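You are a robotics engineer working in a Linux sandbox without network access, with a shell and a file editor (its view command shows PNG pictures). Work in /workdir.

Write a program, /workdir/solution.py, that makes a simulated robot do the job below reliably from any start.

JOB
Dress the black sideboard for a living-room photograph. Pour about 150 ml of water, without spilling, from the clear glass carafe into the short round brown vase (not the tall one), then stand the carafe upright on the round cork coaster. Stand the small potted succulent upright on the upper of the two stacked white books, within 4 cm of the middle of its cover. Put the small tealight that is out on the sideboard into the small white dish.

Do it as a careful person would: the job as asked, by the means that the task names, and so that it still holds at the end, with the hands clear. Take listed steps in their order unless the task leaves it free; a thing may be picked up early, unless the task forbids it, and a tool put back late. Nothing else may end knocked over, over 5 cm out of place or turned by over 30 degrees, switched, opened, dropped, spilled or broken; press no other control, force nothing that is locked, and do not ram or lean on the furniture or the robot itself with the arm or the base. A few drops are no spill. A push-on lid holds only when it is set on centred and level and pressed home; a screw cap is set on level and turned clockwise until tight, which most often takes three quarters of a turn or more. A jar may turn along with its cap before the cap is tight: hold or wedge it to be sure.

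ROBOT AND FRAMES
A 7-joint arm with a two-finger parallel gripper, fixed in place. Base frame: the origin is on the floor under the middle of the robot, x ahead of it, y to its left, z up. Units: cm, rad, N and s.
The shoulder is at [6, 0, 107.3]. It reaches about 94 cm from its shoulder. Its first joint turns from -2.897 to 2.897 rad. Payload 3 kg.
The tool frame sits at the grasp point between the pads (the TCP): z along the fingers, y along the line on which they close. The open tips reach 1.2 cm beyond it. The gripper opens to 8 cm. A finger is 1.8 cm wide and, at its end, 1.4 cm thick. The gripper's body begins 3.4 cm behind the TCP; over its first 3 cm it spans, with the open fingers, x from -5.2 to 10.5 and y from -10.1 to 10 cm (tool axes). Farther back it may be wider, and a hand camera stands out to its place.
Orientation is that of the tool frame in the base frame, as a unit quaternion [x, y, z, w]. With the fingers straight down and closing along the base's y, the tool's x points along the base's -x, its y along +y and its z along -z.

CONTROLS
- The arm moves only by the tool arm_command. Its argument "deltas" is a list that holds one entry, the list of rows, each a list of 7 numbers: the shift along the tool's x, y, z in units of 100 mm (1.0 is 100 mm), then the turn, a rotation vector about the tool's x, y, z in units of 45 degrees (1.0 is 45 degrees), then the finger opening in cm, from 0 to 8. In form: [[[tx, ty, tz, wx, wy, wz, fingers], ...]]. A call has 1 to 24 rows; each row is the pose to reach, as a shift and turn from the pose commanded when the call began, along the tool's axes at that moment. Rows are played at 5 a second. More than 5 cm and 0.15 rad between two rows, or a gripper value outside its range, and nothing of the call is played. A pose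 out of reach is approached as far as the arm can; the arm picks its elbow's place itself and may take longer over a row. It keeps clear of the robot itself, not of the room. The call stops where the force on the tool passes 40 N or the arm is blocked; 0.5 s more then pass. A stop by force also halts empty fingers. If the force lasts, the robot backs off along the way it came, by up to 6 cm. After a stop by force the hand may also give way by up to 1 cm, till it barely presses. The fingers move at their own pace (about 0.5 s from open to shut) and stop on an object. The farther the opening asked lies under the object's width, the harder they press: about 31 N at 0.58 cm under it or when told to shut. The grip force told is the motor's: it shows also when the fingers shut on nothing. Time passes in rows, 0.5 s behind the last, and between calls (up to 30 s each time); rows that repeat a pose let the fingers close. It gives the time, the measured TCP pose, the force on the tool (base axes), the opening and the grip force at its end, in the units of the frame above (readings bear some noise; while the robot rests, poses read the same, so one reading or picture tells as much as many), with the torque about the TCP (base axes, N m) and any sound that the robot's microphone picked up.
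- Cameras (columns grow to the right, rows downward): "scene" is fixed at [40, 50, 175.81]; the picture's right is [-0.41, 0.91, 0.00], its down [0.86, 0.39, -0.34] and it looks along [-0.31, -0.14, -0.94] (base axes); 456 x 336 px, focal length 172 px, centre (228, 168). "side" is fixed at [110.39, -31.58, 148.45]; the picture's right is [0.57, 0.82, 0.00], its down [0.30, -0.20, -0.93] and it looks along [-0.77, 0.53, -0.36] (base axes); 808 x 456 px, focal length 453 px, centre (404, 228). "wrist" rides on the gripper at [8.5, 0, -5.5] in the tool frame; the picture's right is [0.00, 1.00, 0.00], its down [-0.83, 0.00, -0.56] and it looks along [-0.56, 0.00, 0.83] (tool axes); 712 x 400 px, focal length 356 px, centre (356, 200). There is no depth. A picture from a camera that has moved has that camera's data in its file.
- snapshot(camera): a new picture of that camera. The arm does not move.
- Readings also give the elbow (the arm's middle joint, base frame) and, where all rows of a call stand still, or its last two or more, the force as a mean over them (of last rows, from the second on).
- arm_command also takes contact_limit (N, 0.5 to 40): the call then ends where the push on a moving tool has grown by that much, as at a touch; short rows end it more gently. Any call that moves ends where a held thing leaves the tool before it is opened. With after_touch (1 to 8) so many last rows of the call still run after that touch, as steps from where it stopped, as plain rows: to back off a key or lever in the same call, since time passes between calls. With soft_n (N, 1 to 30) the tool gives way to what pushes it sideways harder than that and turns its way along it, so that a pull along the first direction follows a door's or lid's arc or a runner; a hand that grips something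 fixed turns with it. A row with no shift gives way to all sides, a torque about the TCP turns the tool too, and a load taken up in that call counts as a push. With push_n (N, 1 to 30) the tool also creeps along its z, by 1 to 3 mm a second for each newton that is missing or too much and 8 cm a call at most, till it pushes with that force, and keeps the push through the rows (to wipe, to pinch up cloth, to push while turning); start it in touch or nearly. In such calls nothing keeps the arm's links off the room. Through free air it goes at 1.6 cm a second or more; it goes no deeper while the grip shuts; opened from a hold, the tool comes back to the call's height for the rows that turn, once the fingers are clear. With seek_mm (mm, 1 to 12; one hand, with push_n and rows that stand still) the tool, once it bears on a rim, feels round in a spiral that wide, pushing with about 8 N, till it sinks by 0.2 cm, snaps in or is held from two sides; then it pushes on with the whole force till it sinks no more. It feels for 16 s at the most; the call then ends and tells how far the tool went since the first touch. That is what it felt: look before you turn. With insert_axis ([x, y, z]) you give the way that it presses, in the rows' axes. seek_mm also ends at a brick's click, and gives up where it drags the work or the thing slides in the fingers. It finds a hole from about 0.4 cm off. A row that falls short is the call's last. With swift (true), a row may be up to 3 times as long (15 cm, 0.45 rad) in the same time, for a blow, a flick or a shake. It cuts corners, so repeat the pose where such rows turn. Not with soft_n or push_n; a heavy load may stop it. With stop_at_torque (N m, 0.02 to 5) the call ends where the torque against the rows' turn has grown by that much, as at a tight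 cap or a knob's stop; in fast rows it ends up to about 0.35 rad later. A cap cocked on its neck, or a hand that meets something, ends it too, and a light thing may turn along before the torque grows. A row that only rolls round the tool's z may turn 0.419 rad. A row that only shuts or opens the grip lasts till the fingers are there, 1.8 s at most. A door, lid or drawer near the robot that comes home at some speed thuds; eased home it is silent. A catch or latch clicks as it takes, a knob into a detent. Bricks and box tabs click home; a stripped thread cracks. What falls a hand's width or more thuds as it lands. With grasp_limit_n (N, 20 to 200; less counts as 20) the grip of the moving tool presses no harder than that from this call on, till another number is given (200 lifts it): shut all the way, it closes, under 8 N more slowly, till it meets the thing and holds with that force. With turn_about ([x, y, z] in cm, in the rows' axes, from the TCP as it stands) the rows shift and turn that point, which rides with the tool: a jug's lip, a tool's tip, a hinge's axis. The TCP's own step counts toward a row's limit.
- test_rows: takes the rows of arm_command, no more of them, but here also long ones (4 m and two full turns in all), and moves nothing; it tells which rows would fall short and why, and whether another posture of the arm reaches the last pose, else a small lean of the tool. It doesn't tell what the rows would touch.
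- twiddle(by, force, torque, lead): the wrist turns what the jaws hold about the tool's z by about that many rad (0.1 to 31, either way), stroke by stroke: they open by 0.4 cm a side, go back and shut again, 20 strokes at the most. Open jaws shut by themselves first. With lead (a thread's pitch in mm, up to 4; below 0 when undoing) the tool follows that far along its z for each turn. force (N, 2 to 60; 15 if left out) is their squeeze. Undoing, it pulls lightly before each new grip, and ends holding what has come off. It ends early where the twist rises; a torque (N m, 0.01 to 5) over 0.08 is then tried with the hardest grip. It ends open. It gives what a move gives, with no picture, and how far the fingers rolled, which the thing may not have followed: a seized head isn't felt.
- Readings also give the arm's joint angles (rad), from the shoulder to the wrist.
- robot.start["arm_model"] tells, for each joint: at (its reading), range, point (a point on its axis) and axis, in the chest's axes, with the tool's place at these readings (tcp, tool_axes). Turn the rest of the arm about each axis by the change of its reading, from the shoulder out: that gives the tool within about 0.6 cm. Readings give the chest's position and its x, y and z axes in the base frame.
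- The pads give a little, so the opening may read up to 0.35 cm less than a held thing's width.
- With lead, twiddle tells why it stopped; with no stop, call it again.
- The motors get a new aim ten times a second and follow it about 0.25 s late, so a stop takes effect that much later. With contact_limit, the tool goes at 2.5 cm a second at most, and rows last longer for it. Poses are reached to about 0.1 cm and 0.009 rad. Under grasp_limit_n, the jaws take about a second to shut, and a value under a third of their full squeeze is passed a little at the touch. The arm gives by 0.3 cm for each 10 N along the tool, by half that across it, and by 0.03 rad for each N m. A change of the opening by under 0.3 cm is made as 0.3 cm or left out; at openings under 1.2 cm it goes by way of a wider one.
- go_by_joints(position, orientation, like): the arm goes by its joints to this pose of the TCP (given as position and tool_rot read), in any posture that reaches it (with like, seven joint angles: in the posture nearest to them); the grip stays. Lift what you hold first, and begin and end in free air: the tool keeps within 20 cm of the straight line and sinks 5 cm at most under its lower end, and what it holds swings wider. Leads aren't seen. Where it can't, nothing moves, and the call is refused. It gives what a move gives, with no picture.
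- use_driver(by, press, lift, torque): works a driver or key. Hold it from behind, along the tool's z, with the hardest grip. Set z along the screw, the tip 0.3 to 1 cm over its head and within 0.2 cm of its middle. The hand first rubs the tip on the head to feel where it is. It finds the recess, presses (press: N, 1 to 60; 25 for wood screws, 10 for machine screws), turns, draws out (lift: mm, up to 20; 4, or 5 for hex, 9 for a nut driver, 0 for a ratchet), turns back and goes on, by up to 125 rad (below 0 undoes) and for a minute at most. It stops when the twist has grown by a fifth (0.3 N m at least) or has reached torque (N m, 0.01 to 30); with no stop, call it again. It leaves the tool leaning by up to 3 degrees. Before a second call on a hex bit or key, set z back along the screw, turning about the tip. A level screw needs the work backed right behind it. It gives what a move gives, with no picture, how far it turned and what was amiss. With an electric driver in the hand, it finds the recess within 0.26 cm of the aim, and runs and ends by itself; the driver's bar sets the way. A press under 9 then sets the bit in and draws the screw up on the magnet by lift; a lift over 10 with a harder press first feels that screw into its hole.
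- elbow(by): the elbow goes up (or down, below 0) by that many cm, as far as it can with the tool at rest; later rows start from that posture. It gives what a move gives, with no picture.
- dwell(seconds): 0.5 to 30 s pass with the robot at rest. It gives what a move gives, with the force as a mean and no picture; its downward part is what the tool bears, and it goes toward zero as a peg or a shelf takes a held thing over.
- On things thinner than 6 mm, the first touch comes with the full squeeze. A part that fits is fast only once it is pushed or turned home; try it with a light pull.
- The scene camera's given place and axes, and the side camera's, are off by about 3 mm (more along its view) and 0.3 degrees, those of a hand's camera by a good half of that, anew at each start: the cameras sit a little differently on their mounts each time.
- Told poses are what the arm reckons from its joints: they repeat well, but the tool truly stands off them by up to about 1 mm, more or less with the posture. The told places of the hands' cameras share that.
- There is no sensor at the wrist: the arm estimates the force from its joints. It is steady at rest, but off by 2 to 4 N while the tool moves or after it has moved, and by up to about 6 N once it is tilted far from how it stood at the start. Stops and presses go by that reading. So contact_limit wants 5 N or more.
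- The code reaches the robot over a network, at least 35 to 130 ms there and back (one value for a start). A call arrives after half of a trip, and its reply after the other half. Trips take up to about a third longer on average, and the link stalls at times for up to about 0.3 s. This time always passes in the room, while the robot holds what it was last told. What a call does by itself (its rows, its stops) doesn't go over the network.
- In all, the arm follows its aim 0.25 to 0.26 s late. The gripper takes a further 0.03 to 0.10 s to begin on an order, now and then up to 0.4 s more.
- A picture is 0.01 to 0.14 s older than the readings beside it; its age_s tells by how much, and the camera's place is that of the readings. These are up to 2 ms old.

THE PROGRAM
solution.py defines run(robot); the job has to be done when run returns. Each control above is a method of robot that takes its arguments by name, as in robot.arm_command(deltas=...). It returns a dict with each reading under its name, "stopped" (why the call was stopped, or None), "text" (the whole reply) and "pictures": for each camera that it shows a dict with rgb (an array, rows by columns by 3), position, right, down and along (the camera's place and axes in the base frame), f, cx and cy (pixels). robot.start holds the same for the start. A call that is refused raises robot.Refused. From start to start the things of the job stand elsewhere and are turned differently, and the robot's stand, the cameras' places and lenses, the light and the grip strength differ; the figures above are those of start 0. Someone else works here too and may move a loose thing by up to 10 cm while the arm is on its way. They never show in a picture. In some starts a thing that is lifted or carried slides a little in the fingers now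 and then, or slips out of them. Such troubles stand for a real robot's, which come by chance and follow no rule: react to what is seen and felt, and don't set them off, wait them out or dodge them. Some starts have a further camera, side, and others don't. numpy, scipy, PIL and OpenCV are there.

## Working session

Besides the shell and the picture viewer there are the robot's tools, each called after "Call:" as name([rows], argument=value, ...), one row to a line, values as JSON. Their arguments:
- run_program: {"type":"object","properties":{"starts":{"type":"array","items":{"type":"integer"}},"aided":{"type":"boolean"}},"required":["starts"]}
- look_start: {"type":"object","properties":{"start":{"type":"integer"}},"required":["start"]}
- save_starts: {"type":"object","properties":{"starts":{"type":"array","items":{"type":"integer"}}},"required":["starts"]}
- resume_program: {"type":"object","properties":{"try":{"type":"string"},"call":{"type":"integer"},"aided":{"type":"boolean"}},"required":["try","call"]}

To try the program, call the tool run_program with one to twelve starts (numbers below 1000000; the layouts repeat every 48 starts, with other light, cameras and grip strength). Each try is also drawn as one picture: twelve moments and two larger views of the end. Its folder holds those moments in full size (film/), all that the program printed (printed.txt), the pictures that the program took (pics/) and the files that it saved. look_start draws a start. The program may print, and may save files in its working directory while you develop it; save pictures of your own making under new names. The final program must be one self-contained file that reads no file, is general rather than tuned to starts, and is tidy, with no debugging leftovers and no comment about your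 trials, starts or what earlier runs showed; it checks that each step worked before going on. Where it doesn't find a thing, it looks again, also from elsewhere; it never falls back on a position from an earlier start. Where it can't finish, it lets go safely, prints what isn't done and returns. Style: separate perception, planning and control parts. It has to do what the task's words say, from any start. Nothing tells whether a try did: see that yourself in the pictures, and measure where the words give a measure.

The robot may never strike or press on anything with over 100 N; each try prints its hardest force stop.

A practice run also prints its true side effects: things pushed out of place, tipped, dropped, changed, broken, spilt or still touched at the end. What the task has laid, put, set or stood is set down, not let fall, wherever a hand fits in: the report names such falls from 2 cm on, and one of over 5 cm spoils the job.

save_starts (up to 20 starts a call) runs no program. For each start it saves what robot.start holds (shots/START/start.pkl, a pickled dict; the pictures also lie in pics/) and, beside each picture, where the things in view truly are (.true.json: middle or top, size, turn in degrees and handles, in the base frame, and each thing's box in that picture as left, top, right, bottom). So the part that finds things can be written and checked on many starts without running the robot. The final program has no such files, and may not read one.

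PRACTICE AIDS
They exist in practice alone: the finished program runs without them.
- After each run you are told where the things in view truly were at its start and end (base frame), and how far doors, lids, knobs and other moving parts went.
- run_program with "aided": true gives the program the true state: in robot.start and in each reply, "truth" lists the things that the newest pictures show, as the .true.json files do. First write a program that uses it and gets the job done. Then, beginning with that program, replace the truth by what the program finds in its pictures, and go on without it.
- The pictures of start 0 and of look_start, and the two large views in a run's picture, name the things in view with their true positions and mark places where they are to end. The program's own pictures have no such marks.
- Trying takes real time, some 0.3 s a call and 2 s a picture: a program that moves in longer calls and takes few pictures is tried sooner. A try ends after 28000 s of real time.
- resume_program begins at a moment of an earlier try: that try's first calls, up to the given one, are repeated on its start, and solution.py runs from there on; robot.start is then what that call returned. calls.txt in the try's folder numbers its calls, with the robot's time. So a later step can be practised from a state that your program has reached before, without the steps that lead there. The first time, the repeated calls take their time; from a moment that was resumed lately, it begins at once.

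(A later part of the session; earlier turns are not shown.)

```bash
cd /workdir && wc -l src/*.py dev/hooks.py build.sh && cat build.sh && cat src/a_head.py
```

```text
  198 src/a_head.py
  440 src/b_perc.py
  503 src/c_plan.py
  498 src/d_ctrl.py
   96 dev/hooks.py
    9 build.sh
 1744 total
#!/bin/bash
# build.sh final | dry | wet [trust]
cd /workdir
cat src/*.py > solution.py
if [ "$1" != final ]; then
  cat dev/hooks.py >> solution.py
  echo "_DRY, _TRUST = $([ "$1" = dry ] && echo True || echo False), $([ "$2" = trust ] && echo True || echo False)" >> solution.py
fi
python3 -c "import solution" && wc -l solution.py
"""Dress the sideboard: water the round vase, then place the carafe, the succulent and the tealight.

The file has four parts: geometry and known shapes, perception (pictures to places),
planning (places to collision-free paths) and control (paths to robot calls, with checks).
Units are cm, rad, N and s, in the robot's base frame unless said otherwise.
"""
from contextlib import suppress
from dataclasses import dataclass, field, replace
from functools import cached_property

import cv2
import numpy as np
from scipy.ndimage import map_coordinates
from scipy.spatial.transform import Rotation, Slerp

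# ======================================================================================
# Geometry and known shapes
# ======================================================================================

UP = np.array([0.0, 0.0, 1.0])
TOP = 98.2                              # height of the sideboard's top
BOARD_HALF = np.array([76.5, 20.8])     # half its length and depth
OPEN = 8.0                              # widest finger opening
CAMERA_AT = np.array([8.57, 0.0, -5.4])  # wrist camera, in the tool frame
CAMERA_TILT = np.radians(34.2)


def unit(v):
    v = np.asarray(v, float)
    return v / np.linalg.norm(v, axis=-1, keepdims=True)


def heading(angle):
    return np.stack([np.cos(angle), np.sin(angle), np.zeros(np.shape(angle))], -1)


def bearing(v):
    return np.arctan2(v[1], v[0])


def wrap(angle, period=2 * np.pi):
    return (angle + period / 2) % period - period / 2


def turn(rotvec):
    return Rotation.from_rotvec(rotvec).as_matrix()


def rotvec_of(matrix):
    return Rotation.from_matrix(matrix).as_rotvec()


def tool_frame(yaw, pitch, roll=0.0):
    """Fingers along `yaw` and pitched down by `pitch`; at roll 0 the camera is on top."""
    z = heading(yaw) * np.cos(pitch) - UP * np.sin(pitch)
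    x = heading(yaw) * np.sin(pitch) + UP * np.cos(pitch)
    return np.column_stack([x, np.cross(z, x), z]) @ turn(UP * roll)


def ring(radius, z, n=48):
    return radius * heading(np.linspace(0, 2 * np.pi, n, endpoint=False)) + z * UP


def rectangle(half_x, half_y, z, per_side=1):
    corners = np.array([[half_x, half_y, z], [-half_x, half_y, z], [-half_x, -half_y, z], [half_x, -half_y, z]])
    return np.vstack([np.linspace(a, b, per_side, endpoint=False) for a, b in zip(corners, np.roll(corners, -1, 0))])


def grid(half_x, half_y, step):
    nx, ny = int(half_x / step + 1e-6), int(half_y / step + 1e-6)
    x, y = np.meshgrid(np.arange(-nx, nx + 1) * step, np.arange(-ny, ny + 1) * step)
    return np.column_stack([x.ravel(), y.ravel(), np.zeros(x.size)])


@dataclass(frozen=True, eq=False)
class Shape:
    """A kind of thing, with its origin in the middle of its foot."""
    loops: list          # level cross-sections, from the foot up
    colour: str          # key of COLOURS
    inside: np.ndarray   # points that show that colour
    outside: np.ndarray  # points close by that should not
    profile: np.ndarray = None  # (height, radius) pairs of a round thing
    boxes: tuple = ()    # parts of a square thing: middle x and y, half length, half depth, top, bottom
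    rim: bool = True     # whether the top loop shows as an edge
    panels: tuple = ()   # sharp outlines on the front, which stand in for a soft silhouette
    seat: float = 0.0    # height at which another thing stands on it

    @property
    def height(self):
        return max(box[4] for box in self.boxes) if self.boxes else self.profile[-1, 0]

    @property
    def radius(self):
        return self.boxes[0][3] if self.boxes else self.profile[:, 1].max()

    @property
    def reach(self):
        return np.hypot(*self.boxes[0][2:4]) if self.boxes else self.radius


def round_shape(profile, colour, inside, outside, **details):
    def spots(rings):
        return np.vstack([ring(r, z, 12) for z, r in rings])
    return Shape([ring(r, z) for z, r in profile], colour, spots(inside), spots(outside),
                 profile=np.array(profile, float), **details)


def square_shape(half_x, half_y, z0, z1, colour, **details):
    inside = np.vstack([rectangle(half_x - d, half_y - d, z1, 6) for d in (1.2, 3.0)])
    return Shape([rectangle(half_x, half_y, z) for z in (z0, z1)], colour, inside,
                 rectangle(half_x + 2.5, half_y + 2.5, z1, 6), **details)


def panel(x0, x1, y, z0, z1):
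    return np.array([[x0, y, z0], [x1, y, z0], [x1, y, z1], [x0, y, z1]])


SHAPES = {
    "radio": square_shape(12.8, 4.0, 0.8, 15.3, "cream",
                          boxes=((0, 0, 13, 4.3, 15.8), (0, 1, 10, 2, 19.2), (7.7, -5, 3.8, 0.9, 6.7, 3.9)),
                          panels=(panel(-11.1, 2.0, -4.3, 2.8, 13.6), panel(4.2, 10.7, -4.3, 10.0, 12.9))),
    "books": square_shape(11.0, 8.6, 3.0, 6.0, "white", seat=6.0,
                          boxes=((0, 0, 11.2, 8.8, 6.0), (0, 0, 12.7, 9.8, 3.0))),
    "succulent": round_shape([(0, 3.2), (0.6, 3.55), (3, 4.0), (5.3, 4.2), (6.5, 4.1), (8.2, 3.7), (10.5, 1.5)],
                             "leaf", [(8.0, 2.6), (9.0, 1.3)], [(8.0, 5.5)], rim=False),
    "vase": round_shape([(0, 6.0), (1, 7.4), (2.5, 7.9), (8.5, 7.9), (10, 7.4), (14.8, 3.75), (17.1, 3.85)],
                        "brown", [(4, 6.5), (8, 6.5), (7, 3), (13, 3.5)], [(6, 11)]),
    "tall vase": round_shape([(0, 4.3), (2.5, 6.0), (13, 6.0), (15, 5.5), (21.3, 2.7), (24, 2.85)],
                             "dark brown", [(3, 4.5), (8, 4.5), (13, 4.5), (20, 2)], [(6, 9)]),
    "carafe": round_shape([(0.3, 5.4), (8.5, 5.5), (20, 3.35), (25.2, 4.1)],
                          "glass", [(2, 4.2), (5, 4.5), (10, 4), (16, 2.8)], [(1, 8)]),
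    "dish": round_shape([(0, 3.2), (2.4, 5.5)], "white", [(2.3, 4.6), (2, 2.5)], [(2.0, 7.2)], seat=0.8),
    "coaster": round_shape([(0, 5.0), (0.6, 5.0)], "cork", [(0.6, 4.1), (0.6, 2)], [(0.6, 6.3)], seat=0.6),
    "tealight": round_shape([(1.3, 1.9), (1.6, 1.9)], "white", [(1.5, 1.1)], [(1.5, 3.2)]),
}
GOES_ON = {"carafe": "coaster", "succulent": "books", "tealight": "dish"}


@dataclass(frozen=True, eq=False)
class Thing:
    name: str
    foot: np.ndarray
    yaw: float = 0.0
    quality: float = 0.0

    @property
    def shape(self):
        return SHAPES[self.name]

    @property
    def seat(self):
        return self.foot + self.shape.seat * UP

    def place(self, points):
        return points @ turn(UP * self.yaw).T + self.foot

    @property
    def loops(self):
        return [self.place(loop) for loop in self.shape.loops]

    def distance(self, points):
        """Signed distance from points to the thing's surface."""
        local = points - self.foot
        if self.shape.boxes:
            local = local @ turn(UP * self.yaw)
            return np.min([box_distance(local - [x, y, 0], *size) for x, y, *size in self.shape.boxes], axis=0)
        r, z = np.hypot(local[..., 0], local[..., 1]), local[..., 2]
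        profile = self.shape.profile
        outline = np.vstack([profile, [profile[-1, 0], 0]])
        nearest = np.full(r.shape, np.inf)
        for (z0, r0), (dz, dr) in zip(outline, np.diff(outline, axis=0)):
            s = np.clip(((z - z0) * dz + (r - r0) * dr) / (dz * dz + dr * dr), 0, 1)
            nearest = np.minimum(nearest, (z - z0 - s * dz) ** 2 + (r - r0 - s * dr) ** 2)
        within = r < np.interp(z, profile[:, 0], profile[:, 1], right=0)
        return np.sqrt(nearest) * np.where(within, -1, 1)


def box_distance(local, half_x, half_y, top, bottom=-np.inf):
    """Signed distance to an upright box."""
    x, y, z = np.moveaxis(local, -1, 0)
    excess = np.stack([np.abs(x) - half_x, np.abs(y) - half_y, np.maximum(z - top, bottom - z)], -1)
    return np.linalg.norm(np.maximum(excess, 0), axis=-1) + np.minimum(excess.max(-1), 0)


@dataclass(frozen=True, eq=False)
class Board:
    """The sideboard's top: local x runs along it, local y towards the wall behind it."""
    middle: np.ndarray
    yaw: float

    def place(self, points):
        return points @ turn(UP * self.yaw).T + self.middle

    def local(self, points):
        return (points - self.middle) @ turn(UP * self.yaw)

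    def holds(self, points, margin=0.0):
        return (np.abs(self.local(points)[..., :2]) < BOARD_HALF - margin).all(-1)
```

```bash
cd /workdir && cat src/d_ctrl.py
```

```text
# ======================================================================================
# Control
# ======================================================================================

WATER = 150.0                                # ml to pour
STEADY, SLOW, GENTLE, CREEP = 13, 7, 2.2, 1  # speeds of the tool
TOUCH = 6.0                                  # the force that counts as a touch
SURVEY_BEARINGS = np.radians([-40, 3, 47, 90])
MOST_STEPS = 24                              # for one errand, with all repeats


@dataclass(frozen=True)
class Errand:
    """A thing that has to be set on its support."""
    name: str
    leeway: float     # how far off the middle it may be aimed
    tolerance: float  # how far off the middle it may end
    squeeze: float    # the hardest grip that it gets

    @property
    def support(self):
        return GOES_ON[self.name]


ERRANDS = (Errand("carafe", 0.4, 1.8, 200), Errand("succulent", 1.5, 3.0, 20), Errand("tealight", 0.8, 3.0, 20))


class Setback(Exception):
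    """A step did not go as planned; it may be tried again."""


class Dropped(Setback):
    """The held thing has left the fingers."""


class Arm:
    """The arm and its gripper, driven by poses in the base frame."""

    def __init__(self, robot):
        self.robot, self.kinematics = robot, Kinematics(robot.start)
        self.opening = OPEN  # as commanded
        self.grip = None     # on the thing that is held
        self.read(robot.start)

    @property
    def key(self):
        return self.grip.key_at(*self.pose)

    def read(self, reply):
        self.pose = np.array(reply["position"], float), Rotation.from_quat(reply["tool_rot"]).as_matrix()
        self.joints = np.array(reply["joint angles"], float)
        self.width, self.time = reply["width"], reply["time_s"]

    def call(self, control, **arguments):
        reply = control(**arguments)
        self.read(reply)
        if self.grip and self.width < 0.5 * HELD_WIDTHS[self.grip.name][0]:
            raise Dropped(f"the {self.grip.name} slipped out of the fingers")
        return reply

    def go(self, posture):
        """Go by the joints; whether the posture was reached."""
        position, frame = self.kinematics.chain(posture)[:2]
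        try:
            reply = self.call(self.robot.go_by_joints, position=position[0].tolist(), like=posture.tolist(),
                              orientation=Rotation.from_matrix(frame[0]).as_quat().tolist())
        except self.robot.Refused:
            return False
        if reply["stopped"]:
            raise Setback("the arm was stopped on its way")
        return np.abs(self.joints - posture).max() < 0.25

    def play(self, positions, frames, **options):
        """One call through the poses; whether it got to the last one."""
        position, frame = self.pose
        rows = np.column_stack([(positions - position) @ frame / 10, rotvec_of(frame.T @ frames) / (np.pi / 4),
                                np.full(len(positions), self.opening)])
        if self.call(self.robot.arm_command, deltas=[rows.tolist()], **options)["stopped"]:
            self.wait(0.5)
            return False
        return np.linalg.norm(self.pose[0] - positions[-1]) < 1.5 \
            and np.linalg.norm(rotvec_of(self.pose[1].T @ frames[-1])) < 0.08

    def legs(self, grip, keys, speed):
        positions, frames = grip.poses(np.atleast_2d(keys))
        return legs(np.vstack([self.pose[0], positions]), np.vstack([self.pose[1][None], frames]), speed)

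    def follow(self, grip, keys, speed, at_stops=None):
        for leg in self.legs(grip, keys, speed):
            if not self.play(*leg):
                raise Setback("the arm was stopped on its way")
            if at_stops:
                at_stops()

    def feel(self, grip, key, speed):
        """Go slowly towards a key and stop at a touch; the distance that is left."""
        for leg in self.legs(grip, key, speed):
            if not self.play(*leg, contact_limit=TOUCH):
                break
        return np.linalg.norm(grip.poses(key)[0] - self.pose[0])

    def fingers(self, opening, **options):
        self.opening = opening
        self.call(self.robot.arm_command, deltas=[[[0.0] * 6 + [float(opening)]] * 4], **options)

    def wait(self, seconds):
        return self.call(self.robot.dwell, seconds=seconds)

    def weigh(self):
        """A moment and the mean upward force on the tool then."""
        force = self.wait(0.5)["mean force"]
        return self.time - 0.25, force[2]

    def let_go(self):
        """Open the fingers, if they are shut, and draw them straight back."""
        grip, self.grip = self.grip, None
        if not self.opening:
            self.fingers(min(max(self.width, HELD_WIDTHS[grip.name][0] if grip else 4.4) + 1.0, OPEN))
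        hand, key = Grip("hand", *self.pose), np.zeros(5)
        if grip and grip.name == "carafe" and grip.point[2] > CARAFE_GRIP.point[2] + 0.5:
            key = shifted(key, (CARAFE_GRIP.point[2] - grip.point[2]) * UP)  # down to the waist, where there is room
            self.follow(hand, key, GENTLE)
        self.follow(hand, hand.backed_off(key, 3), GENTLE)
        self.follow(hand, hand.backed_off(key, 8), SLOW)


class Scene:
    """Where things stand, kept up to date from the cameras."""

    def __init__(self, arm):
        self.arm, self.board = arm, None
        self.things = {}    # by name, each where it was last seen or left
        self.known = set()  # names of those that were found there at the last look for them
        self.camera_shift = wrist_camera_shift(arm.robot.start["pictures"]["wrist"])

    @property
    def standing(self):
        return [thing for thing in self.things.values() if not self.arm.grip or thing.name != self.arm.grip.name]

    def view(self, camera):
        """A new picture, without the parts of it that the robot and its load hide."""
        arm = self.arm
        picture = arm.robot.snapshot(camera=camera)["pictures"][camera]
        if camera == "wrist":
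            view = View(picture, self.camera_shift, arm.width)
        else:
            view = View(picture)
            centres, radii = arm.kinematics.balls(arm.joints)
            view.cover_balls(centres[0], radii)
            view.cover_balls(*carried(np.vstack([HAND_BALLS, finger_balls(arm.width)]), *arm.pose))
        if arm.grip:
            position, frame = arm.pose
            loops = [position + arm.grip.in_tool(loop) @ frame.T for loop in SHAPES[arm.grip.name].loops]
            for pair in zip(loops, loops[1:]):
                view.cover(np.vstack(pair))
        if self.board:
            view.balance(self.board)
        return view

    def views(self):
        return [self.view("wrist"), self.view("scene")]

    def record(self, name, found, views):
        self.known.discard(name)
        if not found:
            return None
        self.known.add(name)
        self.things[name] = align_with_leaves(found, views) if name == "succulent" else found
        return self.things[name]

    def search(self, name, views):
        """Look for a thing all over the sideboard."""
        return self.record(name, find_anywhere(name, views, self.board, self.standing), views)

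    def locate(self, guess, view, radius=12):
        """Look for a thing around a place."""
        return self.record(guess.name, find_near(guess, [view], self.board, self.standing, radius), [view])

    def watch(self, views, but=None):
        """Check that everything in view is still in its place."""
        moved = []
        for thing in self.standing:
            new = thing.name != but and find_moved(thing, views, self.board, self.standing)
            if new:
                moved.append(self.record(thing.name, new, views).name)
        if moved:
            raise Setback(f"the {' and the '.join(moved)} moved")

    def confirm(self, planned, views):
        """A thing's exact place, provided that everything still is where a plan expects it."""
        thing = self.locate(planned, views[0])
        if not thing or np.linalg.norm(thing.foot - planned.foot) > 1.5:
            raise Setback(f"the {planned.name} is not where it was")
        self.watch(views, but=planned.name)
        return thing

    def drift(self, name, view):
        """How far off its recorded place a close picture shows a thing; zero if it is not seen well."""
        thing = self.things[name]
        fit = Finder(name, [view], self.standing).refine(thing, 1.2, 0.06)
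        if fit.quality > 0.5:
            self.things[name] = fit
        return self.things[name].foot - thing.foot

    def in_place(self, errand):
        if not self.known >= {errand.name, errand.support}:
            return False
        return np.linalg.norm((self.things[errand.name].foot - self.things[errand.support].foot)[:2]) < errand.tolerance


class Dresser:
    """Does the job step by step and checks each step."""

    def __init__(self, robot):
        self.random = np.random.default_rng(0)
        self.arm = Arm(robot)
        self.scene = Scene(self.arm)
        self.poured = 0.0
        self.emptied = False  # whether the carafe has been tilted all the way

    @property
    def planner(self):
        return Planner(self.arm.kinematics, Room(self.scene.board, self.scene.standing), self.random)

    @property
    def here(self):
        return Route(self.arm.grip, self.arm.joints, self.arm.joints, self.arm.key)

    # ----- looking round

    def travel(self, goal):
        """Take the empty hand to a posture; whether there was a way."""
        for _ in range(5):
            way = self.planner.travel(self.arm.joints, goal)
            if way is not None and all(self.arm.go(posture) for posture in way):
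                return True
        return False

    def survey(self):
        """Sweep round high above the sideboard and find it and all that is on it."""
        scene, views = self.scene, []
        for offset in np.radians([0, -22, -66]):
            views.append(scene.view("scene"))
            for direction in sorted(SURVEY_BEARINGS, reverse=bool(self.arm.joints[0] > SURVEY_BEARINGS.mean())):
                self.arm.go(overlook(self.arm.kinematics, direction + offset))
                views.append(scene.view("wrist"))
            scene.board = find_board(views)
            if scene.board:
                break
        else:
            raise Setback("the sideboard was not found")
        for view in views:
            view.balance(scene.board)
        for name in [name for name in SHAPES if not scene.search(name, views)]:
            self.seek(name)

    def look_at(self, point, name):
        return any(self.travel(posture) for posture in self.planner.viewpoints(point, self.arm.joints, name)[:3])

    def seek(self, name):
        """Go and look for a thing: where it was last, from two sides; on its support; then all along the sideboard."""
        scene = self.scene
        guesses = [scene.things[name]] * 2 if name in scene.things else []
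        if guesses and GOES_ON.get(name) in scene.things:
            guesses.append(Thing(name, scene.things[GOES_ON[name]].seat))
        for guess in guesses:
            if self.look_at(guess.foot + guess.shape.height / 2 * UP, name) \
                    and scene.locate(guess, scene.view("wrist"), 18):
                return True
        return any(self.look_at(scene.board.place(np.array([along, 0, 0])), name)
                   and scene.search(name, [scene.view("wrist")])
                   for along in np.linspace(1, -1, 5) * (BOARD_HALF[0] - 15))

    # ----- taking, carrying and setting down

    def take(self, errand):
        arm, planner, planned = self.arm, self.planner, self.scene.things[errand.name]
        route = planner.handle(planned, arm.joints, lambda routes: self.onward(planner, routes, errand))
        if not route or not self.travel(route.first):
            raise Setback(f"there is no free way to the {errand.name}")
        grip, grasp = route.grip, route.stages["take"][-1]
        arm.fingers(grip.opening)

        def aim():
            thing = self.scene.confirm(planned, self.scene.views())
            twist = wrap(thing.yaw - grasp[3], np.pi / 4) if errand.name == "succulent" else 0
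            return np.r_[thing.foot, grasp[3] + twist, 0]

        arm.follow(grip, grip.backed_off(aim(), 6), STEADY)
        if arm.feel(grip, grip.backed_off(aim(), 3), GENTLE) > 0.5:
            raise Setback(f"the fingers met something short of the {errand.name}")
        self.close_on(grip, aim(), errand.squeeze)

    def close_on(self, grip, key, squeeze):
        arm = self.arm
        self.scene.known.discard(grip.name)
        left = arm.feel(grip, key, 0.8 * GENTLE)
        if left > 0.5 and grip.name == "succulent":
            # A finger has come down on the rosette's base; a light squeeze higher up centres the plant.
            arm.follow(grip, grip.backed_off(key, left + 0.2), GENTLE)
            self.scene.confirm(self.scene.things[grip.name], self.scene.views())
            self.scene.known.discard(grip.name)
            arm.fingers(0, grasp_limit_n=squeeze)
            arm.fingers(grip.opening)
            left = arm.feel(grip, key, CREEP)
        if left > 0.5:
            raise Setback(f"the fingers met something short of the {grip.name}")
        arm.fingers(0, grasp_limit_n=squeeze)
        narrowest, widest = HELD_WIDTHS[grip.name]
        if not narrowest < arm.width < widest:
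            raise Setback(f"the grip on the {grip.name} is not sound")
        arm.grip = grip

    def look_past_load(self):
        """New views; a carafe that has slid in the fingers is allowed for from now on."""
        arm, views = self.arm, self.scene.views()
        offset = rim_offset(views[0], *arm.pose, CARAFE_GRIP) if arm.grip.name == "carafe" else None
        if offset is not None:
            arm.grip = CARAFE_GRIP.slid(offset)
        return views

    def fit_to_pour(self):
        return self.arm.width < HELD_WIDTHS["carafe"][1] \
            and np.linalg.norm(self.arm.grip.point - CARAFE_GRIP.point) < 1.3

    def carry(self, way, check):
        """Rise, swing across and sink along a way, with a check at each stop."""
        for keys, speed in ((way[:3], SLOW), (way[3:-3], STEADY), (way[-3:], SLOW)):
            if np.abs(keys[:, :3] - self.arm.key[:3]).max() > 0.5 or speed == STEADY:
                self.arm.follow(self.arm.grip, keys, speed, check)

    def put(self, way, end, support):
        arm = self.arm
        self.carry(way, lambda: self.scene.watch(self.look_past_load()))
        if support:
            end = shifted(end, self.scene.drift(support, self.scene.view("wrist")))
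        if arm.feel(arm.grip, arm.grip.raised(end, 1.5), GENTLE) < 0.5:
            arm.feel(arm.grip, shifted(end, -1.5 * UP), CREEP)
        if arm.key[2] < end[2] - 1.3:
            self.scene.known.discard(support)
            raise Setback(f"nothing bears the {arm.grip.name}")
        self.release()

    def release(self):
        """Let go of what is, or has just been, in the fingers."""
        name, key = self.arm.grip.name, self.arm.key
        self.scene.things[name] = Thing(name, seated(name, key[None, :3], self.scene.standing)[0], key[3])
        self.arm.let_go()

    # ----- pouring

    def pour(self, way, yaw, side):
        arm, vase = self.arm, self.scene.things["vase"]
        upright, looking, _ = pour_stations(vase, yaw, side)

        def checked_views():
            views = self.look_past_load()
            if not self.fit_to_pour():
                raise Setback("the carafe slid in the fingers")
            return views

        def check_mouth():
            if not mouth_in_view(vase, checked_views()[0]):
                raise Setback("the vase's mouth is not under the carafe's lip")

        self.carry(way, lambda: self.scene.watch(checked_views()))
        arm.follow(arm.grip, spread((upright, looking), (8,)), STEADY)
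        vase = self.scene.confirm(vase, checked_views())
        ready = pour_stations(vase, yaw, side)[-1]
        arm.follow(arm.grip, spread((looking, ready), (6,)), SLOW)
        try:
            self.measure_out(lambda tilt: pour_key(vase, yaw, side, tilt), check_mouth)
        finally:
            arm.follow(arm.grip, np.vstack([ready, spread((ready, looking, upright), (6, 8))]), STEADY)

    def measure_out(self, key_for, check):
        """Tilt step by step, weighing between the steps, till enough has run out; then tilt back."""
        arm, tilt, before = self.arm, READY_TILT, self.poured
        arm.follow(arm.grip, key_for(tilt), SLOW)
        gauge, wanted = PourGauge(arm.time, self.random), WATER - before
        try:
            while not self.emptied:
                gauge.weighed(*arm.weigh())
                self.poured = before + gauge.poured(0.9)
                if gauge.samples == 1:
                    check()
                elif gauge.poured(1.4) > wanted:
                    break
                elif gauge.poured(6) < wanted:
                    step = np.radians(np.clip((wanted + 30 - gauge.poured(1000)) / 28, 0.6, 2.0))
                    tilt, last = tilt + step, abs(arm.key[4])
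                    arm.follow(arm.grip, key_for(tilt), STEADY)
                    gauge.tilted(arm.time - 0.3, np.degrees(abs(arm.key[4]) - last))
                    self.emptied = tilt > LAST_TILT
        finally:
            arm.follow(arm.grip, [key_for(angle) for angle in np.linspace(tilt, READY_TILT, 5)[1:]], 1.6 * STEADY)
            arm.wait(1.0)

    # ----- the job

    def wants_water(self, errand):
        return errand.name == "carafe" and self.poured < 0.88 * WATER and not self.emptied

    def done(self, errand):
        return self.scene.in_place(errand) and not self.wants_water(errand)

    def needs(self, errand):
        return [errand.support] + ["vase"] * int(self.wants_water(errand))

    def onward(self, planner, routes, errand):
        """The routes continued through all that is left to do with the thing in hand."""
        if self.wants_water(errand):
            routes = planner.pour(routes, self.scene.things["vase"])
        return planner.put(routes, self.scene.things[errand.support].seat, errand.support, errand.leeway)

    def go_on_with_load(self, errand):
        """Pour or set down; where that cannot be done, the thing is set aside, to be taken anew."""
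        ready = self.scene.known.issuperset(self.needs(errand)) and (not self.wants_water(errand) or self.fit_to_pour())
        routes = self.onward(self.planner, [self.here], errand) if ready else []
        if not routes:
            self.set_aside()
        elif self.wants_water(errand):
            self.pour(*routes[0].stages["pour"])
        else:
            self.put(*routes[0].stages["put"])

    def set_aside(self):
        routes = self.planner.put_anywhere(self.here)
        if not routes:
            raise Setback(f"there is no free way for the {self.arm.grip.name}")
        self.put(*routes[0].stages["put"])

    def advance(self, errand):
        """Do the step that comes next."""
        missing = [name for name in self.needs(errand) + [errand.name] if name not in self.scene.known]
        if self.arm.grip:
            self.go_on_with_load(errand)
        elif not missing:
            self.take(errand)
        elif not self.seek(missing[0]):
            raise Setback(f"the {missing[0]} was not found")

    def attempt(self, step, *arguments):
        """Do a step; after a setback, get the hand free again. Tells whether the step went well."""
        try:
            step(*arguments)
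            return True
        except Setback as setback:
            print(f"Setback: {setback}.")
            with suppress(Setback):
                if isinstance(setback, Dropped):
                    self.release()
                elif not self.arm.grip and self.scene.board and self.planner.free_gap(self.arm.joints) < 3:
                    self.arm.let_go()
            return False

    def run_errand(self, errand):
        for _ in range(MOST_STEPS):
            if self.done(errand):
                return
            self.attempt(self.advance, errand)
        if self.arm.grip and not self.attempt(self.set_aside):
            self.attempt(self.lower_and_release)

    def lower_and_release(self):
        arm = self.arm
        if arm.grip:
            arm.feel(arm.grip, np.r_[arm.key[:2], TOP - 1, arm.key[3], 0], GENTLE)
            self.release()

    def stand_back(self):
        """Take the hand clear, and check from there that everything is still in its place."""
        direction = np.clip(bearing(self.scene.board.middle), *SURVEY_BEARINGS[[0, -1]])
        self.travel(overlook(self.arm.kinematics, direction))
        self.scene.watch(self.scene.views())

    def dress(self):
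        if any(self.attempt(self.survey) for _ in range(2)):
            for _ in range(2):
                for errand in ERRANDS:
                    self.run_errand(errand)
                if self.attempt(self.stand_back):
                    break

    def shortcomings(self):
        little = [f"only {self.poured:.0f} ml of water are poured"] if self.poured < 0.88 * WATER else []
        return little + [f"the {errand.name} is not seen on the {errand.support}"
                         for errand in ERRANDS if not self.scene.in_place(errand)]


def run(robot):
    dresser = Dresser(robot)
    dresser.dress()
    shortcomings = dresser.shortcomings()
    print("Not done: " + "; ".join(shortcomings) + "." if shortcomings
          else f"Done, with about {dresser.poured:.0f} ml poured.")
```

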